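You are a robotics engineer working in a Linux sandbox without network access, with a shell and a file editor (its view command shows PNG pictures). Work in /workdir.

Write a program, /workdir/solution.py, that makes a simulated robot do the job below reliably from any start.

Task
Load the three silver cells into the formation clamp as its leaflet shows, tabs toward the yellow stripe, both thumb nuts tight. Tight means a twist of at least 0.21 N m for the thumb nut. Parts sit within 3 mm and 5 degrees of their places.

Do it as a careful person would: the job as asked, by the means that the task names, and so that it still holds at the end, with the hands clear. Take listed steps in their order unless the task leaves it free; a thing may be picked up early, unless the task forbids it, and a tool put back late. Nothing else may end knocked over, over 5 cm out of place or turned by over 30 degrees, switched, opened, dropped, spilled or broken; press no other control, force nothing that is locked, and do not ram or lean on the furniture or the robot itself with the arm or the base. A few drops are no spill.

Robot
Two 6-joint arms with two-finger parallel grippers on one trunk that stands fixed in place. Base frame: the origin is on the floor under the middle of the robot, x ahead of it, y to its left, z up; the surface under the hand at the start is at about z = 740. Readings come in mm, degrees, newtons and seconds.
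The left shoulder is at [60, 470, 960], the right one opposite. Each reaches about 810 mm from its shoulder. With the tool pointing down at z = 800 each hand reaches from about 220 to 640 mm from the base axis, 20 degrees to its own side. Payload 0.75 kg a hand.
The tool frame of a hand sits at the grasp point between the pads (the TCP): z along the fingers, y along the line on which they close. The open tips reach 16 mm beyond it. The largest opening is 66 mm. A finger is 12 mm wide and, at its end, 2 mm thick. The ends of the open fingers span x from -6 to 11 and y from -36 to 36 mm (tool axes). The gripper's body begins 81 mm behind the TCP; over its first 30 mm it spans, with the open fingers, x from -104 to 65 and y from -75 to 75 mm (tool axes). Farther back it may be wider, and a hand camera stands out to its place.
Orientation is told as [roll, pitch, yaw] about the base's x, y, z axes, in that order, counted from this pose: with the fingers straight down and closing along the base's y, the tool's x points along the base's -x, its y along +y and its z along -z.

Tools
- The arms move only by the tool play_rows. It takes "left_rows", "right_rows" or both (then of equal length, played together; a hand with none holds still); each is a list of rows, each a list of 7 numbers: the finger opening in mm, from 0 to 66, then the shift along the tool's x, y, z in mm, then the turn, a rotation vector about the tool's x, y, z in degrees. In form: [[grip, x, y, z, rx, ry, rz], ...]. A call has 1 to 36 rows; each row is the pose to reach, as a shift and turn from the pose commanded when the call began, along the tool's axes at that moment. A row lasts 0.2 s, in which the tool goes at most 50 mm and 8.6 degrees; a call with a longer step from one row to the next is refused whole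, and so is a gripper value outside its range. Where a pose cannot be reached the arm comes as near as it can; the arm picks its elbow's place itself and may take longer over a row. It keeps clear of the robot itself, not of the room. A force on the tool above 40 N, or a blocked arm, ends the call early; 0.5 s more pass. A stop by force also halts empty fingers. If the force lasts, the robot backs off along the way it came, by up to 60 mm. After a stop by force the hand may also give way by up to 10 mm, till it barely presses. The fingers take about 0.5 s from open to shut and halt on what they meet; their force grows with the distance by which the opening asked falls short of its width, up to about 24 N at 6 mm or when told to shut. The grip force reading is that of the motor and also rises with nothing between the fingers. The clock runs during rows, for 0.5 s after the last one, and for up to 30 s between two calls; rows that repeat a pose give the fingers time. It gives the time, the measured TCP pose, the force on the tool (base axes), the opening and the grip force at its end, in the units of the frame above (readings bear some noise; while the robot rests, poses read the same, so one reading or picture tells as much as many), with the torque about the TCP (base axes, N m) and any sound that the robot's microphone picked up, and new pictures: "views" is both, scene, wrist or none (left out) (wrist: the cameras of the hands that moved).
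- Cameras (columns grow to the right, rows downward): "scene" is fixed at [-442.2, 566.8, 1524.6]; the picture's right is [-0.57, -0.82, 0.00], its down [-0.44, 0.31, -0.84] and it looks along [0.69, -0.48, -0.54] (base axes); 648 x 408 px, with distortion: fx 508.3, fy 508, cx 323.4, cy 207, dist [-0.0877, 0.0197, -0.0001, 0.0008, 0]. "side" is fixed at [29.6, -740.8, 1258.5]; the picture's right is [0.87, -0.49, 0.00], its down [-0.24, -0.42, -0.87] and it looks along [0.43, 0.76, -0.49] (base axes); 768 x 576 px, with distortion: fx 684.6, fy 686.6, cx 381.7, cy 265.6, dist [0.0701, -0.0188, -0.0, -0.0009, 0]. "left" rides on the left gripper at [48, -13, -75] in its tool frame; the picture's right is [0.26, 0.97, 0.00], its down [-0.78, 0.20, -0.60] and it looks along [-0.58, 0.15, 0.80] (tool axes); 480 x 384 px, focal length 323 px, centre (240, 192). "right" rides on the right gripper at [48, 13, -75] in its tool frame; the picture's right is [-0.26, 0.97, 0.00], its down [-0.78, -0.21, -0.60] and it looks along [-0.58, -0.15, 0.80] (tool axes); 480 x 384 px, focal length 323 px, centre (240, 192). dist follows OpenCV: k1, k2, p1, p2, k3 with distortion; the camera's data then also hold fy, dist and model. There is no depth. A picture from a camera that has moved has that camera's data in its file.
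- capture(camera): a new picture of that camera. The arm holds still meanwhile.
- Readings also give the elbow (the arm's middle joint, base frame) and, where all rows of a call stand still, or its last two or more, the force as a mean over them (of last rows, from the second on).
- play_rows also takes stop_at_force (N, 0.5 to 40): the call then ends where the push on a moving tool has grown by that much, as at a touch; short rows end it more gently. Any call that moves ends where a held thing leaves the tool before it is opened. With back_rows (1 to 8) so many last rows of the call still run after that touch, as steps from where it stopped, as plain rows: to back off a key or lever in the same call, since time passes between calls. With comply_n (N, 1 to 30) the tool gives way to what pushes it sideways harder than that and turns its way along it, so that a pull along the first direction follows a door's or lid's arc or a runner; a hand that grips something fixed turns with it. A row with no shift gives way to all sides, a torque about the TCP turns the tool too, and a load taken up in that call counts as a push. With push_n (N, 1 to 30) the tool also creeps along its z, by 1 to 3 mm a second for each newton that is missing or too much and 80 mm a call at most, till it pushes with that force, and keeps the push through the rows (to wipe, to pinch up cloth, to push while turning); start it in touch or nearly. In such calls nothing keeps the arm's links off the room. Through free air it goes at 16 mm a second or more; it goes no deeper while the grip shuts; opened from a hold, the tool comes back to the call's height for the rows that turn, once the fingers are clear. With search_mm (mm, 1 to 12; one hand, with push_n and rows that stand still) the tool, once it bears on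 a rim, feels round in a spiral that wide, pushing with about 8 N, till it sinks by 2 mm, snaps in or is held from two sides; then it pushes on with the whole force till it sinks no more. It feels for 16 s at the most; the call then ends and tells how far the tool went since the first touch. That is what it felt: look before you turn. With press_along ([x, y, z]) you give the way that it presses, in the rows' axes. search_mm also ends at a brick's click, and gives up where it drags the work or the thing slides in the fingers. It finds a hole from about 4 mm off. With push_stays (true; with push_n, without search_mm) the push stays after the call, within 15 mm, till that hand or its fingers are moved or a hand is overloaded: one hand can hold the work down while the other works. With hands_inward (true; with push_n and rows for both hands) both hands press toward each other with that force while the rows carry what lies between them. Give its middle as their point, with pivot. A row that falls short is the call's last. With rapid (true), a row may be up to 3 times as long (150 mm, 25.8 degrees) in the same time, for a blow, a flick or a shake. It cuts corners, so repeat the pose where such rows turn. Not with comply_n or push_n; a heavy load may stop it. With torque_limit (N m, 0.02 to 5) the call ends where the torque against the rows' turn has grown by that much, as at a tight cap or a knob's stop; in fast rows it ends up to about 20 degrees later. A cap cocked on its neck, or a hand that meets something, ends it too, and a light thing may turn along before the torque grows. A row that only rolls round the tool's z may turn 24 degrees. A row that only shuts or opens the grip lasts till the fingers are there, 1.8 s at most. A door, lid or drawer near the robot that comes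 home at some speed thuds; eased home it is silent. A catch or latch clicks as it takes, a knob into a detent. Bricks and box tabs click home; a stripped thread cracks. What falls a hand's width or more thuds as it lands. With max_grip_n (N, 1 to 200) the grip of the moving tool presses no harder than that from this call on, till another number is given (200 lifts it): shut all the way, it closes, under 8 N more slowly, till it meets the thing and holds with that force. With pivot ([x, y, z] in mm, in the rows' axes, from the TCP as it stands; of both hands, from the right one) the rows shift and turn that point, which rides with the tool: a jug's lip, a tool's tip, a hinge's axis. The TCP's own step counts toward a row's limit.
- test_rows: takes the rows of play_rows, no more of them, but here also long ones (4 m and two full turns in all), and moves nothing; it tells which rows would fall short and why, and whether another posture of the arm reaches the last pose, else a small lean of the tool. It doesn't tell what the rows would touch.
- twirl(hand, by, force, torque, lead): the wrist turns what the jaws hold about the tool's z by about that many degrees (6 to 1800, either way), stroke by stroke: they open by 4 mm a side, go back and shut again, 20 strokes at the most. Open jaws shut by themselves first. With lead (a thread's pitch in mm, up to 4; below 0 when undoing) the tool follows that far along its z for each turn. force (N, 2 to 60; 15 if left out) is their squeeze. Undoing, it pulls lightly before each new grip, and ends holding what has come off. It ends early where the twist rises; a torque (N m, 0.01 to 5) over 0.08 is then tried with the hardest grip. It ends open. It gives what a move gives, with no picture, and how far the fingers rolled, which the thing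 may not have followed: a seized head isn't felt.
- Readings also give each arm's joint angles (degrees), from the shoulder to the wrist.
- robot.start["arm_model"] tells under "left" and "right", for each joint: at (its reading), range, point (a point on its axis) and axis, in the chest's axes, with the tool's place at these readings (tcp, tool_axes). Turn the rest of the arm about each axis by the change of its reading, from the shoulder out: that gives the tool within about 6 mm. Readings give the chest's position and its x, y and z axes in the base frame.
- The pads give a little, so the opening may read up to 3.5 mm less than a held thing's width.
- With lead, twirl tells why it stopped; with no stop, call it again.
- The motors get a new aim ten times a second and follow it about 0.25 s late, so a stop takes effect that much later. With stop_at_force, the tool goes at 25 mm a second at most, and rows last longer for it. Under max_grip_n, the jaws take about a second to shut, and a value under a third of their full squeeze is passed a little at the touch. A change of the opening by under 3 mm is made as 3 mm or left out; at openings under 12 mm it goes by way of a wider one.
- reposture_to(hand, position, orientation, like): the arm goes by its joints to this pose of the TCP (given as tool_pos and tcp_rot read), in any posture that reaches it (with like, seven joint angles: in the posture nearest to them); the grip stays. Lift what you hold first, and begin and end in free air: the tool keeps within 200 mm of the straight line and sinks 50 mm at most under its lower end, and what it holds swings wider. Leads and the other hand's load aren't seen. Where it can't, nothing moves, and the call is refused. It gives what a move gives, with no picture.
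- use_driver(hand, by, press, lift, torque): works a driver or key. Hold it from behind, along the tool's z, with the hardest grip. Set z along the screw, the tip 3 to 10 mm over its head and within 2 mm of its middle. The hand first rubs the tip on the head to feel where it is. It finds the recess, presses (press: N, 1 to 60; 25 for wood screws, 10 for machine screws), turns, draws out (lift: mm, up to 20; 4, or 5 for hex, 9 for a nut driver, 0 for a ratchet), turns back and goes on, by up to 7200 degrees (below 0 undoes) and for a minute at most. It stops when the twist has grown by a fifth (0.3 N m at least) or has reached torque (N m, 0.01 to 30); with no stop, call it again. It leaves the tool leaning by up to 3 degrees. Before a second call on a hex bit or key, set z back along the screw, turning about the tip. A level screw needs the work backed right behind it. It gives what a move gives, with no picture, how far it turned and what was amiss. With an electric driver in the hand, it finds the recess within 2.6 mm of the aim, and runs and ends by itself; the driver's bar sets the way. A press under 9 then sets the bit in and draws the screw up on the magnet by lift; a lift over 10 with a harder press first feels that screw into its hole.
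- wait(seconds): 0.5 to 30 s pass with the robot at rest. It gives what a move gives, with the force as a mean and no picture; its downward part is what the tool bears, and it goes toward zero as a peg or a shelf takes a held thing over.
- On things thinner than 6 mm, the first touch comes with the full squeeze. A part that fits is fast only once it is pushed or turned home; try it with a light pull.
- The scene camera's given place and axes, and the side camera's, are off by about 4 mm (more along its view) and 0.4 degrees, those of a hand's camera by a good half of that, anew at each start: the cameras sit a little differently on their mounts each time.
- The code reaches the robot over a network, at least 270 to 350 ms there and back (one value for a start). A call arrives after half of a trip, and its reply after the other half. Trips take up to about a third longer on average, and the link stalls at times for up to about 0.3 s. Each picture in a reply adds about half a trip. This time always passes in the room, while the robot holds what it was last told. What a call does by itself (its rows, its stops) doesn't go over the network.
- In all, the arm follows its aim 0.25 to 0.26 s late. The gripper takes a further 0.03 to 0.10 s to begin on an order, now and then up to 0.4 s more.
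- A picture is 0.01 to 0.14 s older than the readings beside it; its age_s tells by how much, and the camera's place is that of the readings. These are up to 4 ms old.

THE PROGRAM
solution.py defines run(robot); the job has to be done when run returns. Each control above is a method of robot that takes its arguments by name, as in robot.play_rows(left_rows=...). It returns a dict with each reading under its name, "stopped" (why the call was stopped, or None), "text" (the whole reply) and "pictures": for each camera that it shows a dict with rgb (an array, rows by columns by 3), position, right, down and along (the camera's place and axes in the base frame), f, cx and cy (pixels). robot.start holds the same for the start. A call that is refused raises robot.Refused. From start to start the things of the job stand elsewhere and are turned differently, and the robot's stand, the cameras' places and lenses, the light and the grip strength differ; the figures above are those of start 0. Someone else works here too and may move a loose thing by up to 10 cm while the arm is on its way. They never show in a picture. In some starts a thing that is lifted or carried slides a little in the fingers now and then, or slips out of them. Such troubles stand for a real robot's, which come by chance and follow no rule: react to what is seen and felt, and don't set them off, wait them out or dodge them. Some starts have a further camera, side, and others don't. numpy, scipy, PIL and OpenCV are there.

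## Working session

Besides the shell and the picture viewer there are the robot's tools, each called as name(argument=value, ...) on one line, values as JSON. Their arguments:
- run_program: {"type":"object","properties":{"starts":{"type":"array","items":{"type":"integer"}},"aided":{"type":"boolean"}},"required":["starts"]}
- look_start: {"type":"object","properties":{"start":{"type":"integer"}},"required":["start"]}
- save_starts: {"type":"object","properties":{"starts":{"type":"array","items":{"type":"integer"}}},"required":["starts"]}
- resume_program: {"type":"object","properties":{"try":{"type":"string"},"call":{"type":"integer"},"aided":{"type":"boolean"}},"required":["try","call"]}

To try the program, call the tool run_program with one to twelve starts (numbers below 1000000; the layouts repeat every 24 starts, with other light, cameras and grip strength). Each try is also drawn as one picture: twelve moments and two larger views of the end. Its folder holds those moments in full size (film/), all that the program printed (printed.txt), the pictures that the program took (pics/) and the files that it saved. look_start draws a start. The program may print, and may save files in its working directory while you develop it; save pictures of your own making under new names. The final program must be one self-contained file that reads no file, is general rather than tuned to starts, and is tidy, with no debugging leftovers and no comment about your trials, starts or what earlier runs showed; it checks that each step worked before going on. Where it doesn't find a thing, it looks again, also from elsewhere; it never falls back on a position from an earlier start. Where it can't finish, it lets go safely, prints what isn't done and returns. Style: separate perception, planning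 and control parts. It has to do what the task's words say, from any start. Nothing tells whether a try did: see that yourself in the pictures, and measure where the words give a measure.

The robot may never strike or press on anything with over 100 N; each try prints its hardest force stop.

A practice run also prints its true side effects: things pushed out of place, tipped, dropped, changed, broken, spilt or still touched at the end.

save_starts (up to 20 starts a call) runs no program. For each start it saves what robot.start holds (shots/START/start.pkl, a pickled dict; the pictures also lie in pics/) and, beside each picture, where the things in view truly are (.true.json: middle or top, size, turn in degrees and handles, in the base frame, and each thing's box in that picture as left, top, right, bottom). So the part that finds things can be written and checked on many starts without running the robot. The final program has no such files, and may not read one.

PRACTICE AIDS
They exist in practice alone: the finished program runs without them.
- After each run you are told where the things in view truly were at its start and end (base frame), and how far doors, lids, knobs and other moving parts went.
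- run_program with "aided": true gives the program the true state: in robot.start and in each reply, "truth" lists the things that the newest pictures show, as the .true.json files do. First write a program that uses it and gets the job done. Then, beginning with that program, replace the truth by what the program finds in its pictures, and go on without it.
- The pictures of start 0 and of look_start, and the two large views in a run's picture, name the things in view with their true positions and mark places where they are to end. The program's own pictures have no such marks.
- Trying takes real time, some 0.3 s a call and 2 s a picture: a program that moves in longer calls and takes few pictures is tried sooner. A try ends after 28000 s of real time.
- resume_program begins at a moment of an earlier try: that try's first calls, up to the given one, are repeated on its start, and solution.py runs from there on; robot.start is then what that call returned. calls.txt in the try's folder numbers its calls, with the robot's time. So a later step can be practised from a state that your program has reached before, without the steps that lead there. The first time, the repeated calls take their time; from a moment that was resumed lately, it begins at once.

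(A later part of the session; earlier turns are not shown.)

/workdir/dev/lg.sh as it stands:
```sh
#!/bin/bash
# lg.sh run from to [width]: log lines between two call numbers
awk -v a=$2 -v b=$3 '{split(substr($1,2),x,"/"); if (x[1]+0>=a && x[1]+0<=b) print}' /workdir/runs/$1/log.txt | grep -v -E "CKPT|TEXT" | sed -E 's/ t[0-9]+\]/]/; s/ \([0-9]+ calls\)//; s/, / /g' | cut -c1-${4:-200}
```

View /workdir/runs/042_start119/film.png

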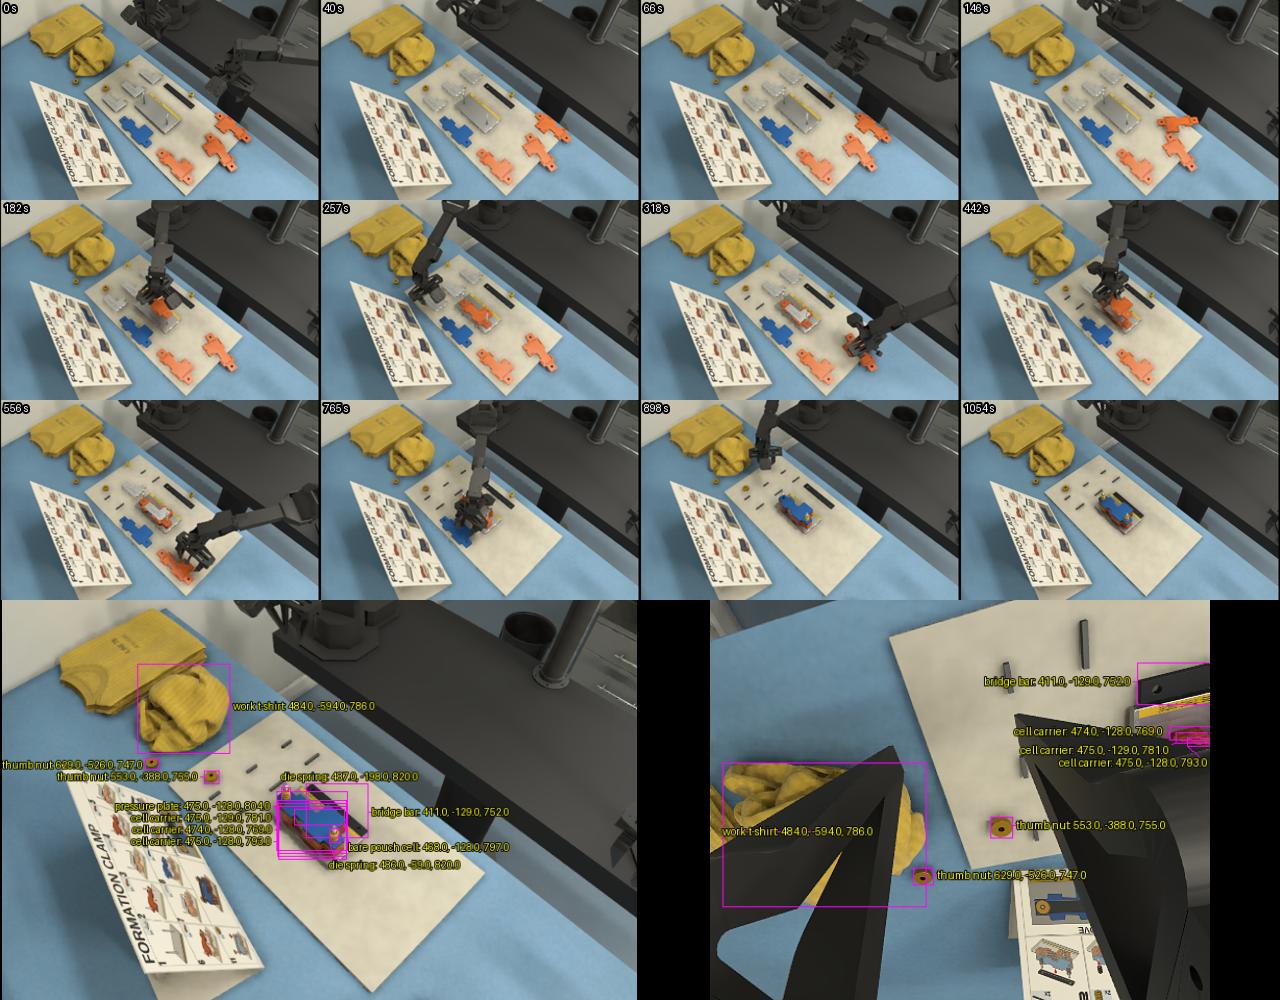

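```bash
cd /workdir; dev/lg.sh 042_start118 180 330 215 | grep -v "  held" | cut -c1-215
```

```text
[180/61] look r (-1 -14 127) corr 0.0 -0.1 0.3 boa 42/43 bas 34/67 car 57/66 car 58/74 pla 74/75 bar 43/49 | bas(-0.4 -0.3 -0.4 y-0.2 t0.1) car(-0.8 -1.6 126.0 y-0.4 t0.2)
[181/61] glide [0.4 -0.9 -2.8] [-0.1 0.1 0.2]
[182/62] look r (-0 -13 109) corr 0.0 -0.3 0.1 boa 54/55 bas 34/63 car 61/70 car 67/83 cel 16/18 pla 78/82 bar 19/19 | bas(-0.3 -0.3 -0.4 y-0.2 t0.1) car(-0.1 -1.5 108.2 y-0.0 t0.2)
[183/62] align True [0.3 -0.1 -1.0] [0.1 -0.1 0.3]
[184/62] feel [-0.8 -0.6 -0.2] [-0.2 0.4 0.1] z=96.8 F=[-10.0 -8.3 -0.2]
[185/63] look r (-1 -13 97) corr 0.1 0.0 -0.1 boa 51/51 bas 34/62 car 66/71 car 77/94 pla 69/79 | bas(-0.4 -0.3 -0.4 y-0.2 t0.1) car(-1.0 -0.8 96.7 y-0.2 t0.6)
[186/63] align True [0.5 0.4 -0.4] [-0.3 0.1 0.2]
[187/63] feel [0.8 0.5 6.0] [-0.2 -0.0 0.1] z=88.0 F=[7.6 5.1 8.3]
[188/64] look r (0 -12 89) corr -0.1 -0.1 0.1 boa 50/51 bas 32/59 car 61/65 car 80/98 pla 72/77 | bas(-0.3 -0.3 -0.4 y-0.2 t0.1) car(0.3 0.1 88.1 y-0.1 t0.1)
[189/64] glide [-1.0 -0.6 -3.3] [-0.2 0.2 0.0]
[190/65] look r (-1 -13 91) corr 0.0 0.1 0.1 boa 49/50 bas 33/62 car 67/71 car 79/98 pla 75/79 | bas(-0.3 -0.3 -0.4 y-0.3 t0.1) car(-1.2 -0.9 89.9 y-0.2 t0.3)
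[191/65] feel [0.4 0.4 6.1] [0.0 -0.1 0.2] z=88.1 F=[-11.9 -10.3 3.6]
[192/66] look r (-0 -12 89) corr 0.1 -0.1 0.1 boa 50/51 bas 33/59 car 61/64 car 78/97 pla 74/77 | bas(-0.3 -0.3 -0.4 y-0.3 t0.1) car(0.1 0.2 88.1 y-0.1 t0.1)
[193/66] glide [-0.1 -0.1 -2.8] [-0.2 0.2 0.1]
[194/67] look r (-1 -12 91) corr -0.1 0.1 0.0 boa 50/50 bas 33/60 car 63/64 car 78/98 pla 71/78 | bas(-0.3 -0.3 -0.4 y-0.3 t0.1) car(-0.4 -0.3 90.4 y-0.2 t0.3)
[194/67] align True [-0.1 0.0 -0.0] [-0.1 0.3 0.1]
[195/67] feel [0.7 0.8 6.2] [0.1 -0.0 0.1] z=88.2 F=[7.0 5.8 8.9]
[196/68] look r (0 -12 89) corr -0.0 -0.1 0.0 boa 50/51 bas 32/59 car 61/64 car 78/97 pla 73/77 | bas(-0.2 -0.3 -0.4 y-0.3 t0.1) car(0.4 0.3 88.2 y-0.2 t0.1)
[197/68] glide [-0.0 0.2 -1.9] [-0.2 0.3 0.2]
[198/69] look r (-0 -12 92) corr 0.1 0.0 -0.1 boa 51/52 bas 33/60 car 62/63 car 79/98 pla 63/78 | bas(-0.3 -0.3 -0.4 y-0.4 t0.1) car(-0.2 -0.1 91.3 y-0.1 t0.3)
[198/69] align True [0.1 0.2 -0.0] [-0.1 0.3 0.2]
[199/69] feel [1.1 0.5 6.0] [-0.2 -0.1 0.2] z=88.0 F=[-2.3 -2.2 8.0]
[200/70] look r (0 -12 89) corr -0.1 -0.0 0.1 boa 51/52 bas 33/60 car 63/67 car 79/97 pla 74/78 | bas(-0.1 -0.3 -0.4 y-0.4 t0.0) car(0.6 0.2 88.1 y-0.1 t0.1)
[201/70] glide [-0.3 -0.1 -2.5] [-0.1 0.2 0.2]
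[202/71] look r (-0 -12 91) corr 0.1 0.0 -0.0 boa 51/52 bas 34/61 car 66/69 car 78/96 pla 74/80 | bas(-0.2 -0.3 -0.4 y-0.4 t0.0) car(-0.3 -0.4 90.6 y-0.2 t0.2)
[202/71] align True [-0.1 -0.1 -0.0] [-0.1 0.2 0.2]
[203/71] feel [0.5 0.3 6.1] [-0.0 0.1 0.0] z=88.1 F=[-11.4 -10.7 3.7]
[204/72] look r (0 -12 89) corr -0.0 0.0 0.0 boa 46/46 bas 32/60 car 62/66 car 78/95 pla 76/79 | bas(-0.1 -0.3 -0.4 y-0.4 t0.0) car(0.3 0.0 88.2 y-0.3 t0.2)
[205/72] glide [-0.6 -0.4 -4.1] [-0.2 0.4 0.1]
[206/73] look r (-1 -13 90) corr -0.1 -0.0 -0.0 boa 43/43 bas 33/60 car 66/72 car 78/95 pla 76/80 | bas(-0.1 -0.3 -0.4 y-0.4 t0.0) car(-0.8 -0.8 89.2 y-0.3 t0.5)
[207/73] feel [0.6 0.5 6.2] [-0.2 -0.2 0.3] z=88.2 F=[0.8 -0.4 6.0]
[208/74] look r (0 -12 89) corr 0.0 -0.1 -0.0 boa 46/46 bas 33/60 car 61/66 car 77/95 pla 75/80 | bas(-0.1 -0.3 -0.5 y-0.3 t0.0) car(0.5 0.2 88.2 y-0.1 t0.3)
[209/74] glide [-0.6 0.2 -1.8] [-0.1 0.2 0.2]
[210/75] look r (-1 -12 92) corr 0.0 -0.0 -0.0 boa 46/47 bas 34/62 car 65/68 car 78/95 pla 70/80 | bas(-0.1 -0.3 -0.5 y-0.4 t0.0) car(-0.6 -0.1 91.5 y-0.2 t0.3)
[211/75] set_grip (47.0,) -> 47.2 f=0.1
[211/75] align True [-0.0 -0.1 -0.0] [-0.0 -0.0 -0.0]
[212/75] glide [-0.1 0.4 -1.6] [0.0 0.2 -0.1]
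[213/76] look r (-1 -12 122) corr 0.2 0.1 0.1 boa 74/75 bas 111/189 car 93/93 car 15/16 car 140/172 pla 115/117 bar 30/35 | bas(-0.1 -0.4 -0.5 y-0.1 t0.1)
[213/76] !!! SETBACK the carrier is not down on the stack
[214/76] set_grip (np.float64(47.0),) -> 47.2 f=0.1
[215/76] glide [-0.7 -0.1 0.6] [-0.1 0.0 0.2]
[216/77] look r (-1 -12 169) corr 0.1 -0.0 0.3 boa 83/83 bas 113/197 car 94/94 car 148/182 pla 136/136 bar 76/88 | bas(-0.1 -0.4 -0.6 y-0.1 t0.1)
[216/77] discover 0.0s 
[216/77] recover !!! recovered
[216/77] plan === carrier right grip(0 -12.0 4.5) lean 0 skew 0 cost 0.1 final True (-0.6 -0.2 32.7 y-0.1 t5.5) -> (-0.1 -0.4 27.0 y-0.1 t0.0)
[219/78] look r (3 -12 81) corr -0.3 -0.5 -0.9 bas 144/183 car 97/97 cel 96/139 cel 13/17 pla 33/34 bar 25/25 | bas(-0.1 -0.3 -0.5 y-0.1 t0.1)
[220/78] glide [0.9 2.1 1.1] [0.3 -0.5 0.1]
[221/79] look r (0 -10 48) corr -0.1 -0.2 0.0 bas 115/145 car 105/105 cel 89/119 pla 21/23 | bas(-0.1 -0.2 -0.5 y-0.1 t0.1)
[223/79] align True [-0.9 -0.4 -2.4] [-0.5 -0.0 -0.2]
[224/79] glide [0.5 0.9 1.7] [-0.2 -0.2 -0.2]
[226/79] sink [0.0 -0.8 -2.4] [0.1 0.1 -0.2] z=29.8 F=[1.6 2.3 3.4]
[227/79] set_grip (0 200) -> 32.1 f=28.7
[228/80] look r (-1 -13 30) corr 0.1 -0.1 -0.1 bas 56/69 car 67/68 cel 63/92 | bas(-0.1 -0.1 -0.5 y-0.2 t0.1) car(-0.6 0.1 32.1 y-0.2 t5.3)
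[229/80] feel [0.0 0.3 5.4] [2.9 0.1 0.3] z=29.4 F=[-7.3 -7.0 7.7]
[230/81] look r (-0 -13 27) corr -0.0 -0.1 0.0 bas 60/71 car 73/73 cel 61/102 | bas(-0.1 -0.1 -0.5 y-0.3 t0.1) car(-0.2 0.1 29.4 y0.1 t3.1)
[231/81] glide [-0.2 -0.9 -0.8] [-0.0 0.2 -0.1]
[232/82] look r (-0 -14 36) corr -0.0 0.1 -0.1 bas 51/65 car 73/74 cel 54/110 | bas(-0.1 -0.1 -0.5 y-0.4 t0.1) car(-0.4 -0.9 37.3 y-0.5 t0.2)
[233/82] feel [0.3 0.5 4.5] [0.1 -0.3 -0.2] z=28.5 F=[-5.0 -6.7 6.3]
[234/83] look r (0 -13 27) corr -0.0 -0.1 0.1 bas 59/70 car 74/74 cel 56/109 | bas(-0.1 -0.0 -0.6 y-0.4 t0.1) car(0.1 0.2 27.7 y-0.6 t1.0)
[236/83] set_grip (47.0,) -> 47.2 f=0.0
[236/83] align True [0.8 0.8 -0.0] [-0.0 -0.0 -0.0]
[237/83] glide [-0.6 -0.2 -1.6] [-0.3 0.3 0.0]
[238/84] look r (0 -12 55) corr -0.1 0.1 -0.1 bas 130/166 car 106/108 cel 86/133 pla 13/16 | bas(-0.1 -0.2 -0.5 y-0.2 t0.1)
[238/84] plan === cell right grip(0 -12.0 2) lean 0 skew 0 cost 1.0 final True (96.3 -175.4 6.3 y-0.0 t0.0) -> (-0.1 0.2 35.0 y-0.5 t0.0)
[241/85] look r (97 -188 50) corr 0.1 0.4 0.1 boa 47/48 bas 38/40 car 9/18 cel 102/108 pla 146/208 | bas(-0.6 -0.2 -0.5 y-0.0 t0.2)
[242/85] glide [-0.7 0.1 -0.1] [0.0 0.1 -0.3]
[243/86] look r (96 -187 17) corr -0.0 -0.0 -0.2 boa 34/34 cel 100/116 pla 88/124 | 
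[243/86] align True [-0.6 0.2 -0.7] [-0.2 -0.2 -0.5]
[244/86] glide [-0.2 -0.3 0.0] [-0.1 -0.1 0.1]
[245/86] sink [-1.5 -1.0 -2.1] [-0.2 0.2 0.1] z=3.5 F=[-7.4 -2.2 3.3]
[246/86] set_grip (0 12) -> 35.5 f=10.3
[247/86] glide [-0.6 -0.6 -1.0] [-0.2 0.2 0.1]
[248/87] look r (94 -189 30) corr 0.0 -0.1 0.0 boa 35/35 cel 81/91 pla 88/134 | cel(94.0 -176.4 34.8 y-0.0 t0.9)
[250/88] look r (-3 -9 65) corr -0.4 -0.2 0.2 bas 66/96 car 90/108 cel 84/91 pla 48/54 | bas(-0.4 -0.1 -0.5 y-0.0 t0.2) cel(-2.9 3.0 70.0 y-0.2 t0.3)
[251/88] glide [0.6 -1.8 -1.6] [0.3 0.1 0.1]
[252/89] look r (-0 -14 38) corr -0.1 0.1 -0.3 bas 72/109 car 64/64 car 50/54 cel 75/91 pla 29/31 | bas(-0.3 -0.3 -0.5 y-0.3 t0.2) car(-0.4 0.1 27.1 y-0.4 t0.1) cel(0.1 -1.4 43.4 y-0.3 t0.3)
[255/89] align True [-1.0 -1.1 -2.0] [0.2 0.9 0.0]
[256/90] look r (-1 -13 35) corr 0.2 0.1 0.0 bas 70/106 car 69/70 car 38/42 cel 77/91 pla 24/25 | bas(-0.2 -0.3 -0.6 y-0.4 t0.1) car(-0.9 -0.0 27.1 y-0.2 t0.1) cel(-1.2 -0.9 40.1 y-0.4 t1.0)
[256/90] align True [-0.3 -0.8 -1.9] [0.1 1.0 -0.2]
[257/90] feel [1.7 0.1 3.2] [0.5 0.5 -0.1] z=35.2 F=[-0.2 0.6 5.0]
[258/91] look r (0 -12 30) corr -0.2 -0.1 -0.1 bas 63/95 car 79/81 car 37/40 cel 79/85 pla 21/23 | bas(-0.5 -0.3 -0.6 y-0.4 t0.1) car(-0.1 0.2 27.1 y-0.1 t0.1) cel(0.6 0.1 35.1 y-0.1 t0.9)
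[259/91] set_grip (50.0,) -> 50.4 f=0.0
[259/91] align True [0.5 0.5 -0.0] [-0.0 -0.0 -0.0]
[260/91] glide [0.3 0.4 2.4] [0.0 0.0 0.0]
[261/92] look r (1 -11 62) corr -0.1 -0.1 0.1 boa 33/33 bas 113/188 car 76/77 car 107/139 cel 74/94 pla 42/49 | bas(-0.5 -0.2 -0.6 y-0.3 t0.1) car(0.1 0.3 27.2 y-0.2 t0.1)
[261/92] plan === carrier left grip(0 -12.0 4.5) lean 28 skew 8 cost 13.3 final False (90.5 194.8 -0.1 y177.3 t0.3) -> (-95.0 153.0 0.0 y-60.0 t0.0)
[264/93] look l (87 210 33) corr -0.3 0.9 -0.6 boa 21/21 car 132/133 | 
[265/93] glide [1.5 -0.9 -1.7] [-0.0 0.0 0.5]
[266/94] look l (92 204 15) corr 0.0 0.1 -0.2 car 137/146 | 
[270/94] align True [0.0 -1.4 0.5] [0.3 0.6 0.2]
[271/94] glide [1.7 -1.5 1.2] [-0.1 -0.4 -0.3]
[272/94] sink [0.2 -0.6 0.4] [-0.1 -0.0 0.0] z=3.7 F=[14.7 -7.4 4.7]
[274/94] set_grip (0 200) -> 32.3 f=28.8
[275/94] glide [-5.4 3.5 -16.5] [0.9 1.6 0.1]
[276/95] look l (85 208 15) corr 0.1 0.0 0.0 car 81/95 | car(85.8 195.7 12.5 y-175.1 t1.3)
[279/96] look l (-106 145 22) corr -0.4 -0.7 -0.9 bas 37/53 car 93/95 bar 15/22 | bas(-0.2 -0.1 -0.6 y-0.5 t0.1) car(-95.9 150.5 18.8 y-60.3 t1.0)
[280/96] glide [-0.1 -1.9 0.9] [-0.3 0.0 -0.1]
[283/96] sink [0.7 -0.6 2.3] [-0.2 -0.7 -0.0] z=3.2 F=[-4.7 8.9 5.9]
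[285/96] set_grip (47.0,) -> 47.0 f=0.0
[285/96] align True [0.8 -1.6 -0.0] [-0.0 -0.0 -0.0]
[286/96] glide [0.6 -0.5 1.0] [-0.3 -0.3 0.2]
[287/97] look l (-102 145 49) corr 0.1 -0.4 0.1 boa 16/16 bas 39/66 car 9/34 car 133/142 bar 33/56 | bas(-0.0 0.0 -0.6 y-0.4 t0.1)
[287/97] plan === carrier right grip(0 -12.0 4.5) lean 4 skew 0 cost 1.1 final True (-93.0 152.9 -0.1 y-60.3 t0.1) -> (-0.0 0.0 39.0 y-0.4 t0.0)
[291/98] look r (-106 142 35) corr -0.2 0.5 -0.1 boa 21/21 car 0/133 | 
[291/98] discover 1.8s 
[291/98] !!! SETBACK the carrier is not where it was
[293/98] set_grip (np.float64(47.0),) -> 47.5 f=0.0
[294/98] glide [-1.2 -0.9 -5.3] [-0.6 0.5 0.1]
[295/99] look r (-107 143 74) corr -0.3 -0.0 0.2 boa 28/29 bas 17/33 | 
[295/99] discover 2.0s 
[295/99] recover !!! recovered
[297/100] look r (-157 115 148) corr 0.1 -0.0 -0.1 boa 84/84 bas 78/124 car 34/40 cel 58/65 bar 19/27 | bas(0.6 -0.1 -0.5 y-0.1 t0.1) car(-0.8 -0.3 14.8 y-0.4 t0.5) cel(1.3 0.3 35.0 y-0.3 t0.5)
[299/101] look r (-110 79 145) corr 0.1 0.3 0.1 boa 51/51 bas 119/171 car 33/33 cel 39/39 bar 16/20 | bas(0.5 -0.2 -0.5 y-0.1 t0.1) car(0.9 0.6 27.2 y0.0 t0.1) cel(1.3 0.2 35.0 y-0.3 t0.5)
[302/102] look l (-170 133 131) corr -0.2 -0.6 0.2 boa 88/88 bas 52/85 pla 41/59 bar 52/61 | bas(0.6 0.1 -0.5 y-0.0 t0.1)
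[302/102] discover 1.5s carrier(-24.1 201.9 -0.1 y-60.4 t0.0) 515/564
[302/102] plan === carrier right grip(0 -12.0 4.5) lean 24 skew 0 cost 5.5 final True (-24.1 201.9 -0.1 y-60.4 t0.0) -> (-0.0 -0.2 39.0 y-0.3 t0.0)
[306/103] look r (-34 194 33) corr -0.0 -0.0 -0.3 car 147/151 | 
[307/103] glide [-0.1 -1.2 -4.1] [-0.3 0.2 -0.2]
[308/104] look r (-33 195 13) corr -0.0 -0.0 -0.1 car 139/148 | 
[311/104] align True [-0.8 -1.5 -1.6] [-1.0 0.4 0.2]
[312/104] glide [0.1 -1.6 -3.3] [-0.5 -0.2 0.2]
[312/104] sink [0.1 -1.6 0.7] [-0.5 -0.2 0.2] z=3.5 F=[4.7 7.2 2.8]
[313/104] set_grip (0 200) -> 32.1 f=29.0
[314/104] glide [-3.2 -4.2 -14.5] [-1.2 0.9 -0.0]
[315/105] look r (-36 191 17) corr 0.0 0.0 0.0 car 94/100 | car(-26.6 196.7 14.1 y-60.1 t1.5)
[316/105] STOPPED play_rows stopped in row 24 (right hand): the held thing left the tool; the commanded pose is now the measured one
[316/105] !!! SETBACK something slipped out of the right hand
[317/105] set_grip (np.float64(47.0),) -> 46.6 f=0.0
[318/105] glide [-0.5 -0.6 -3.7] [-0.0 0.0 0.1]
[319/106] look r (-81 -43 125) corr -0.2 0.0 -0.2 bas 19/412 car 6/61 car 3/69 cel 15/47 cel 11/75 pla 24/29 bar 45/75 | 
[319/106] discover 2.3s 
[319/106] recover !!! recovered
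[321/107] look r (-124 20 181) corr -0.1 -0.1 0.1 boa 43/44 bas 16/312 car 1/59 car 2/47 cel 38/77 cel 0/142 pla 193/232 bar 95/96 | 
[323/108] look r (-113 -43 182) corr -0.0 0.6 -0.4 boa 80/80 bas 9/328 car 1/63 car 0/76 cel 92/102 cel 0/131 pla 111/132 bar 94/103 | 
[325/109] look r (-60 -84 182) corr -0.1 0.4 0.2 boa 98/98 bas 26/432 car 8/70 car 4/73 cel 9/126 pla 115/117 bar 58/82 | bas(0.6 0.1 -0.5 y-0.0 t0.1)
[325/109] find_clamp !!! (-35.7 -30.4 0.0 y-25.2 t0.0)
[327/110] look r (-157 -36 146) corr 0.1 0.0 0.1 boa 53/54 bas 147/221 car 29/59 car 44/54 cel 19/20 cel 5/97 pla 131/152 bar 162/170 nut 4/23 | bas(-35.6 -30.7 0.0 y-25.4 t0.0) car(-36.0 -30.4 27.7 y-25.3 t0.1) car
[329/111] look r (-148 -93 145) corr 0.1 0.1 -0.2 boa 83/83 bas 251/411 car 37/65 car 60/76 cel 79/100 cel 18/147 pla 141/162 bar 86/94 | bas(-35.5 -30.4 0.0 y-25.4 t0.0) car(-36.5 -30.6 27.7 y-25.1 t0.2) car(-36.3 
```

```bash
cd /workdir && ls && ls src bak dev && wc -l src/*.py && cat build.sh
```

```text
bak
build.sh
cache
dev
dump.py
fine.txt
log.txt
pics
runs
shots
solution.py
src
start0
bak:
s1
s10
s11
s12
s13
s2
s3
s4
s5
s6
s7
s8
s9
src_0115

dev:
D.pkl
body.py
calls.py
cams11.pkl
ck.py
devlog.py
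dist.py
edit.py
exp1.py
exp10.py
exp11.py
exp12.py
exp13.py
exp14.py
exp15.py
exp16.py
exp17.py
exp18.py
exp19.py
exp2.py
exp3.py
exp4.py
exp5.py
exp6.py
exp7.py
exp8.py
exp9.py
geo.py
kin0.py
lg.sh
lib0.py
mk_nutset.py
mont.py
ov.py
replay.py
sh.sh
shadow.py
shapes0.py
smoke.py
survey_views.py
t1.py
t10.py
t2.py
t3.py
t4.py
t5.py
t6.py
t7.py
t7b.py
t8.py
t9.py
t_77.py
t_bar0.py
t_barbias.py
t_barfix.py
t_base.py
t_basemove.py
t_body.py
t_body2.py
t_body3.py
t_body4.py
t_crop.py
t_disc.py
t_enter.py
t_first.py
t_flip.py
t_hull.py
t_hull2.py
t_inv.py
t_k.py
t_kit.py
t_kit2.py
t_lead.py
t_nut.py
t_nut2.py
t_nut3.py
t_nut4.py
t_paint.py
t_perch.py
t_plan.py
t_plan2.py
t_plate.py
t_plate2.py
t_plate3.py
t_plate4.py
t_plate5.py
t_redisc.py
t_seek.py
t_shirt.py
t_shirt2.py
t_slant.py
t_slant2.py
t_slump.py
t_survey.py
t_view.py
trk0.py
u1.py
u2.py

src:
a_geometry.py
b_models.py
c_vision.py
c_xsearch.py
d_calibration.py
e_scene.py
f_kinematics.py
g_planner.py
h_arm.py
i_worker.py
j_skills.py
   117 src/a_geometry.py
   321 src/b_models.py
   292 src/c_vision.py
   206 src/c_xsearch.py
    81 src/d_calibration.py
   182 src/e_scene.py
    77 src/f_kinematics.py
   436 src/g_planner.py
   285 src/h_arm.py
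   113 src/i_worker.py
   490 src/j_skills.py
  2600 total
#!/bin/bash
# usage: build.sh [dev files...]
cd /workdir; cat src/*.py "$@" > solution.py; python3 -c "
import ast;ast.parse(open('/workdir/solution.py').read())"
```

```bash
cd /workdir && cat src/j_skills.py
```

```text
# ======================================================================
# Control: handling the parts
# ======================================================================

UNSURE = information((3, 3, 0.6), (0.8, 0.8, 3))
UNSURE_TIPPED = information((3, 3, 2), (7, 7, 7))
ON_POSTS = information((1, 1, 3), (2.5, 2.5, 0.7))
ON_STACK = information((1, 1, 0.4), (0.4, 0.4, 0.7))
IN_POCKET = information((2, 2, 1), (2, 2, 2))
ON_THREAD = information((1, 1, 1), (0.3, 0.3, 1))
TIPS = pose(PINCH)
# Finger tips that stand out farther under a cell meet the stack before the cell is in its pocket.
POCKET_TIPS = 8.0


def bore_height(part):
    """The height of the lower mouth of a part's higher bore."""
    return part.pose[2, 3] + KINDS[part.kind].span * abs(part.pose[2, 1])


def on_posts(part, place):
    """Whether a part has its bores round the posts, the same way round as at its place."""
    offset = np.linalg.norm((part.pose - place)[:2, 3])
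    depth = 2 if part.kind == "nut" and offset < 2 else 3.5
    return part.kind != "cell" and offset < 4.5 and bore_height(part) < POST_TOP - depth


def corrected_aim(aim, part, place):
    """The sideways allowance for the next go, after a part came down beside its place."""
    return shortened(aim + 0.5 * (place - part.pose)[:3, 3] * (1, 1, 0), 2.5)


class Handler(Lookout):
    """Picks parts up and puts them down."""

    def sight(self, arm, part):
        """Looks afresh at a part that is about to be picked."""
        part.firmness = UNSURE if abs(tilt_of(part.pose) - 90) > 87 else UNSURE_TIPPED
        view = self.look(arm)
        if part.kind == "bar":
            part.firmness = UNSURE
            fit_part(view, part, self.scene.things, (10, 5, 2.5))
        if KINDS[part.kind].round and part.agreement < 0.75:
            self.scene.reconsider(part, view)
        if part in self.scene.parts and (part.agreement < 0.45 or part.matched < 12):
            self.scene.forget([part])
            self.scene.discover([view])
        if part not in self.scene.parts:
            raise Setback(f"the {part.kind} is not where it was")

    def close_on(self, arm, kind, width):
        arm.relax()
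        arm.set_grip(0, KINDS[kind].squeeze, rows=4)
        if not -5 < arm.opening - width < 3:
            raise Setback(f"the fingers closed to {arm.opening:.0f} mm on the {kind}")

    def take(self, move):
        """Closes the fingers on a part; tells the way in which to lift it."""
        arm, part, spec, grip = move.grasp.arm, move.part, KINDS[move.part.kind], move.grasp.grip
        part.pose = move.source
        upward = way_out(part.pose @ move.approach, move.slanted)

        def hand(height):
            return pose(height * upward) @ part.pose @ move.approach

        arm.grip, hover = move.opening, spec.height - grip.point[2] + spec.depth + 7
        self.travel(arm, hand(45))
        self.sight(arm, part)
        seen, (shift, degrees) = part.pose, gap(part.pose, move.source)
        if degrees > 20 or ((shift > 4 or degrees > 2) and not possible(
                arm, hand(3), move.opening, self.scene.relief(undercut=move.slanted))):
            raise Setback(f"the {part.kind} needs another grasp")
        arm.glide(hand(hover))
        self.sight(arm, part)
        if gap(part.pose, seen)[1] > 12:
            raise Setback(f"the {part.kind} does not lie as it seemed to")
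        arm.align(TIPS, hand(hover) @ TIPS, 30, 1.5)
        if arm.miss(TIPS, hand(hover) @ TIPS, 0) > 5:
            raise Setback(f"the hand did not get over the {part.kind}")
        arm.glide(hand(4), 6)
        if arm.sink(TIPS, hand(0) @ TIPS, push=7) > 3.3 and ground_gap(arm.tool, arm.opening) > 2.3:
            raise Setback(f"the fingers did not get down beside the {part.kind}")
        self.close_on(arm, part.kind, grip.width)
        arm.held, arm.hold, arm.slipped = part, pinched(inverse(arm.tool) @ part.pose, move.grasp), False
        return upward

    def watch(self, arm):
        """Looks with a part in the hand, and checks that it is still there."""
        if arm.opening < min(grip.width for grip in KINDS[arm.held.kind].grips) - 8:
            arm.slipped = True
            raise Setback(f"the {arm.held.kind} slipped out of the fingers")
        self.look(arm)

    def bring(self, arm, frame):
        """Carries the part in the hand to a pose over the clamp, and checks that the clamp is there."""
        self.travel(arm, frame @ inverse(arm.hold))
        self.watch(arm)
        if self.scene.clamp_lost:
            raise Setback("the clamp is not where it was")

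    def release(self, move, height=30):
        """Lets go of a part that bears on something, and rises with the fingers clear of it on both sides."""
        arm = move.grasp.arm
        arm.relax()
        arm.held, middle = None, apply(arm.tool, PINCH)
        arm.set_grip(move.grasp.grip.width + 2 * FINGER_GAP, rows=3)
        arm.align(TIPS, pose((*middle[:2], apply(arm.tool, PINCH)[2]), arm.tool[:3, :3]), 0, 4, tries=3)
        arm.rise(height)

    def set_down(self, move, tool):
        """Brings the part in the hand down on the kit board, with the hand in about that pose."""
        arm = move.grasp.arm

        def hand(height):
            lowest = apply(tool @ arm.hold, SKINS[move.part.kind])[:, 2].min()
            return raised(tool, height - lowest)

        if move.slides:
            arm.glide(hand(6), 8, free=False)
        else:
            self.travel(arm, hand(20))
        self.watch(arm)
        arm.glide(hand(4), 8)
        arm.sink(TIPS, raised(tool, -2) @ TIPS)

    def put(self, move, spot):
        """Sets the part in the hand aside."""
        arm, part = move.grasp.arm, move.part
        self.set_down(move, spot @ move.grasp.tool)
        level = swing(part.pose[:3, 2], spot[:3, 2]) @ part.pose[:3, :3]
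        resting = pose((*part.pose[:2, 3], spot[2, 3]), level)
        self.release(move, 45)
        part.pose = resting
        self.sight(arm, part)

    def topple(self, move):
        """Stands the part in the hand on its edge, and lets it tip onto its foot."""
        self.set_down(move, move.destination @ inverse(move.grasp.arm.hold))
        self.release(move, 60)
        self.scene.forget([move.part])

    def enter(self, arm, over):
        """Gets the part in the hand onto the tips of the posts."""
        part, aim = arm.held, np.zeros(3)
        self.bring(arm, over(POST_TOP + 20))
        for _ in range(6):
            arm.glide(over(POST_TOP + 7) @ inverse(arm.hold))
            self.watch(arm)
            arm.align(arm.hold, pose(aim) @ over(POST_TOP + 5), KINDS[part.kind].span, 1.2)
            arm.feel(arm.hold, pose(aim) @ over(THREAD_START - (1 if part.kind == "nut" else 2)), 2.2)
            self.watch(arm)
            aim = corrected_aim(aim, part, over(0))
            if KINDS[part.kind].round and part.pose[2, 3] > THREAD_START + 0.5:
                arm.seek(3.5)
                self.watch(arm)
            elif not on_posts(part, over(0)) and bore_height(part) < POST_TOP - 1:
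                arm.feel(arm.hold, over(THREAD_START - 4), 1.2, 16)
                self.watch(arm)
            if on_posts(part, over(0)):
                return
            arm.rise(POST_TOP + 16 - part.pose[2, 3], free=False)
            self.watch(arm)
            if KINDS[part.kind].round and part.pose[2, 3] < POST_TOP - 0.5:
                return arm.relax()
        raise Setback(f"the {part.kind} did not go onto the posts")

    def lower(self, arm, over, level):
        """Works the part in the hand down the posts in stages, easing it up where it catches."""
        part, catches = arm.held, 0
        enough = level + KINDS[part.kind].slack
        while bore_height(part) > enough and catches < 6:
            height = part.pose[2, 3]
            if height > STUB_FOOT:
                arm.align(arm.hold, over(height), KINDS[part.kind].span, 0.8, tries=2, pressing=True)
            goal = max(level - 3, STUB_FOOT - 8 if height > STUB_FOOT - 2 else height - 22)
            arm.feel(arm.hold, over(goal), 0.8 + 0.2 * catches, 20)
            self.watch(arm)
            if bore_height(part) > max(goal + 5.5, enough):
                catches += 1
                arm.glide(over(bore_height(part) + 5) @ inverse(arm.hold), 8, free=False)
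                self.watch(arm)

    def thread(self, move, over, level):
        """Lowers the part in the hand down the posts, and checks where it rests."""
        arm, part = move.grasp.arm, move.part
        self.lower(arm, over, level)
        if not on_posts(part, over(level)):
            raise Setback(f"the {part.kind} came off the posts")
        highest = level + KINDS[part.kind].slack + 0.5
        let_go, down = part.pose, KINDS[part.kind].round or bore_height(part) < highest
        self.release(move)
        for guess in [over(level)] if down else [over(level), let_go]:
            part.pose, part.firmness = guess, ON_STACK if down else ON_POSTS
            view = self.scene.observe(arm, arm.picture())
            if part.agreement > 0.5:
                break
        if part.kind == "spring" and (self.scene.perched(part, view) or part.agreement < 0.3):
            raise Setback("the spring is not down on the plate")
        if not down and (part.agreement < 0.5 or bore_height(part) > highest):
            raise Setback(f"the {part.kind} is not down on the stack")

    def seat(self, move, place):
        """Lowers the cell in the hand into its carrier's pocket, and checks where it rests."""
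        arm, part, aim = move.grasp.arm, move.part, np.zeros(3)
        self.bring(arm, raised(place(), 35))
        for _ in range(4):
            arm.glide(pose(aim + 10 * UP) @ place() @ inverse(arm.hold))
            for _ in range(2):
                self.watch(arm)
                arm.align(arm.hold, pose(aim + 7 * UP) @ place(), KINDS[part.kind].span, 1.2)
            arm.feel(arm.hold, pose(aim - 3 * UP) @ place(), 2.0)
            self.watch(arm)
            if np.abs(difference(part.pose, place())[:3]).max() < 2:
                break
            if apply(inverse(arm.hold), PINCH)[2] < -POCKET_TIPS:
                raise Setback("the cell has slid up in the fingers")
            aim = corrected_aim(aim, part, place())
            arm.rise(12, free=False)
        else:
            raise Setback("the cell did not go into its pocket")
        self.release(move)
        part.firmness = IN_POCKET
        self.look(arm)
        step = difference(part.pose, place())
        if part.agreement < 0.4 or np.abs(step[:2]).max() > 2.2 or np.degrees(np.abs(step[3:]).max()) > 2.5:
            raise Setback("the cell does not lie in its pocket")

    def withdraw(self, arm, opening):
        """Opens the fingers and rises, aslant if they are under an overhang."""
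        arm.relax()
        arm.held = None
        arm.set_grip(opening)
        arm.rise(45, way_out(arm.tool, True) if self.scene.overhangs(apply(arm.tool, PINCH)) else UP)

    def recover(self, move):
        """Brings the hand, empty, clear of everything after a setback."""
        arm, part = move.grasp.arm, move.part
        if arm.held is not None and not arm.slipped and not on_posts(part, move.destination):
            arm.relax()
            arm.rise(20)
            spot = Router(self.arms, self.scene, part, move.destination).spot_for(move.grasp)
            return self.put(replace(move, slides=False), move.source if spot is None else spot)
        if arm.held is not None and arm.slipped:
            self.scene.forget([part])
        self.withdraw(arm, move.opening)
        self.scene.discover([self.look(arm)])


# ======================================================================
# Control: the thumb nuts
# ======================================================================

TIGHT_TORQUE = 0.21
TORQUE_MARGIN = 0.04
AMPLE_TORQUE = 0.31
SEATING_TORQUE = 0.13
HIGHEST_SEAT = 94.0
USUAL_SEAT = 89.5
LOWEST_SEAT = 85.0
NUT_OPENING = 46.0
NUT_TIPS = 6.0


def counted_height(nut):
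    """Where a nut's turns so far have brought it, had there been no stop."""
    return THREAD_START - PITCH * nut.wound / 360


class Fitter(Handler):
    """Starts, runs down and tightens thumb nuts, stroke by stroke."""

    def find_on_post(self, arm, nut):
        """Looks for a nut where it should be on its post."""
        posts = apply(self.scene.base.pose, [(0, y, 0) for y in POSTS_Y]) * (1, 1, 0)
        post = posts[np.linalg.norm(posts - nut.pose[:3, 3], axis=1).argmin()]
        nut.pose, nut.firmness = pose(post + max(counted_height(nut), STUB_FOOT) * UP), ON_THREAD
        self.look(arm)
        if nut.agreement < 0.4:
            raise Setback("a nut is not on its post")

    def start_nut(self, move, over):
        """Turns the nut in the hand onto its thread."""
        arm, nut = move.grasp.arm, move.part
        self.enter(arm, over)
        nut.wound, _ = arm.screw(nut.pose[:3, 3], FIRST_STROKE, 15, torque_limit=0.25)
        self.release(move)
        self.find_on_post(arm, nut)

    def grip_nut(self, arm, nut, tool):
        self.find_on_post(arm, nut)
        arm.align(TIPS, pose(nut.pose[:3, 3] + NUT_TIPS * UP, tool[:3, :3]), 0, 1.3)
        self.close_on(arm, "nut", 30)

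    def swing_back(self, arm, nut, degrees):
        """Opens the fingers and turns them back round a nut, their tips above the bar."""
        arm.relax()
        arm.set_grip(NUT_OPENING)
        arm.align(TIPS, pose(nut.pose[:3, 3] + (NUT_TIPS + 0.5) * UP, arm.tool[:3, :3]), 0, 4.5, tries=2)
        upright = lean_of(arm.tool) < 8
        arm.follow(arm.circling(nut.pose[:3, 3], degrees, 0), 80 if upright else 55, rapid=True)

    def stroke(self, arm, nut, tool, arc):
        """Turns a nut through an arc, by parts where it may seat; tells if it may have seated."""
        self.grip_nut(arm, nut, tool)
        wary = counted_height(nut) - PITCH * arc / 360 < HIGHEST_SEAT
        parts, options = (int(np.ceil(arc / 80)), {"torque_limit": SEATING_TORQUE}) if wary else (1, {})
        wound = nut.wound
        for _ in range(parts):
            turned, resisted = arm.screw(nut.pose[:3, 3], arc / parts, 38, **options)
            nut.wound += turned
            resisted |= wary and arm.miss(TIPS, nut.pose, 0) > 4.5
            if resisted:
                break
        self.swing_back(arm, nut, nut.wound - wound)
        return resisted or counted_height(nut) < USUAL_SEAT

    def tighten(self, arm, nut, tool, idle):
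        """Turns a seated nut on till it bears an ample twist, or the pads have slipped over a rib."""
        self.grip_nut(arm, nut, tool)
        before = arm.tool
        nut.twist = arm.wring(nut.pose[:3, 3], idle + AMPLE_TORQUE) - idle
        self.swing_back(arm, nut, -yaw_of(arm.tool[:3, :3] @ before[:3, :3].T))

    def run_down(self, arm, tool, arc, nut, until):
        """Winds a nut down to a height at most, and tightens it if it seats."""
        arm.grip = NUT_OPENING
        self.travel(arm, raised(tool, 25))
        idle, tightenings = arm.idle_twist(), 0
        self.look(arm)
        arm.glide(tool)
        while counted_height(nut) > until and tightenings < 12:
            if nut.twist > SEATING_TORQUE or self.stroke(arm, nut, tool, arc):
                self.tighten(arm, nut, tool, idle)
                tightenings += 3 if nut.twist > SEATING_TORQUE else 1
                if nut.twist > TIGHT_TORQUE + TORQUE_MARGIN:
                    break

    def wind(self, nut, until=LOWEST_SEAT):
        """Runs a nut down with the arm that can do it best."""
        for _ in range(4):
            found = stroke_for(self.arms, nut.pose[:3, 3] + NUT_TIPS * UP)
            if found is None:
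                break
            arm = found[0]
            try:
                self.run_down(*found, nut, until)
                return arm.rise(35)
            except Setback as setback:
                print(f"{setback}; trying again")
                self.withdraw(arm, NUT_OPENING)
                self.find_clamp()
        raise Setback("a nut could not be turned")


# ======================================================================
# Control: the job
# ======================================================================

# The leaflet's steps: the part, and its y and height on the clamp's base.
STEPS = [("carrier", 0, 15), ("cell", 0, 23), ("carrier", 0, 27), ("cell", 0, 35), ("carrier", 0, 39),
         ("cell", 0, 47), ("plate", 0, 51.5), ("spring", 70, 59.5), ("spring", -70, 59.5), ("bar", 0, 85.2),
         ("nut", 70, THREAD_START), ("nut", -70, THREAD_START)]
BAR_TOP = 93.0


class Worker(Fitter):
    """Carries out the leaflet's steps."""

    def plan(self, kind, goal, failed):
        """The best first move for a part of a kind; one that lies on the clamp comes first."""
        for _ in range(3):
            if self.scene.missing(kind):
                self.search(kind)
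            parts = self.scene.loose(kind)
            astray = [part for part in parts if gap(part.pose, goal)[0] < 90 and part.pose[2, 3] > BASE_TOP - 3]
            for slanted in (False, True):
                moves = [Router(self.arms, self.scene, part, goal, failed, slanted).first_move()
                         for part in astray or parts]
                if any(moves):
                    return min(filter(None, moves), key=lambda move: move.cost)
            self.scene.forget(parts)
        raise Setback(f"no {kind} was found within reach")

    def carry_out(self, move, place):
        arm, part = move.grasp.arm, move.part
        turned, level = inverse(place()) @ move.destination, place()[2, 3]

        def over(height):
            return raised(place(), height - level) @ turned

        threaded = move.final and on_posts(part, place()) and gap(move.source, move.destination)[1] < 30
        upward = self.take(move)
        if not threaded:
            arm.rise(LIFT / 3 if move.slides else LIFT, upward, free=not move.slides)
        self.watch(arm)
        if not move.final:
            return self.topple(move) if move.topples else self.put(move, move.destination)
        if part.kind == "cell":
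            self.seat(move, place)
        elif part.kind == "nut":
            self.start_nut(move, over)
        else:
            if not threaded:
                self.enter(arm, over)
            self.thread(move, over, level)
        part.placed = True

    def attempt(self, move, place):
        """Carries out a move, and leaves the hand empty however it goes; tells if it went well."""
        try:
            self.carry_out(move, place)
            return True
        except Setback as setback:
            print(f"{setback}; trying again")
        for _ in range(3):
            try:
                self.recover(move)
                return False
            except Setback as setback:
                print(f"{setback}; backing off")
        raise Setback(f"the {move.grasp.arm.side} hand could not be got clear")

    def do_step(self, kind, y, z):
        carriers = [part for part in self.scene.parts if part.kind == "carrier" and part.placed]

        def place():
            under = max(carriers, key=lambda part: part.pose[2, 3]) if kind == "cell" else self.scene.base
            return flat_pose(*apply(under.pose, (0, y, 0))[:2], z, yaw_of(under.pose))

        failed = []
        for _ in range(12):
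            if self.clamp_doubted:
                self.find_clamp()
            move = self.plan(kind, place(), failed)
            if not self.attempt(move, place):
                failed.append(move.grasp)
            if move.part.placed:
                return move.part
        raise Setback(f"the {kind} could not be put in place")

    def fit_nut(self, step, until):
        """Starts a nut and winds it down; one that is lost before its first full turn is fetched again."""
        for _ in range(3):
            nut = self.do_step(*step)
            try:
                self.wind(nut, until)
                return nut
            except Setback:
                if nut.wound > 360:
                    raise
                self.scene.forget([nut])
        raise Setback("a nut did not stay on its post")

    def do_nuts(self):
        """The nuts go down by turns, so that the bar stays level, till neither turns any farther."""
        first, second = self.fit_nut(STEPS[-2], BAR_TOP), self.fit_nut(STEPS[-1], LOWEST_SEAT)
        self.wind(first)
        for nut in 2 * [second, first]:
            wound = nut.wound
            self.wind(nut)
            if nut.wound - wound < 90 and min(first.twist, second.twist) >= TIGHT_TORQUE:
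                return
        raise Setback(f"the nuts bore {first.twist:.2f} and {second.twist:.2f} N m")

    def work(self):
        self.survey()
        for step in STEPS[:-2]:
            self.do_step(*step)
        self.do_nuts()

    def clear_hands(self):
        for arm in self.arms:
            try:
                if arm.held is not None:
                    self.withdraw(arm, arm.opening + 2 * FINGER_GAP)
                self.park(arm)
            except Setback as setback:
                print(setback)


def run(robot):
    worker = Worker(robot)
    try:
        worker.work()
        print("Done: the three cells are loaded and both thumb nuts are tight.")
    except Exception as trouble:
        placed = sum(part.placed for part in worker.scene.parts)
        left = [f"the {kind}" for kind, _, _ in STEPS[placed:]] + ["tightening the nuts"]
        print(f"Stopped: {trouble}. Not done: {', '.join(left)}.")
    worker.clear_hands()
```

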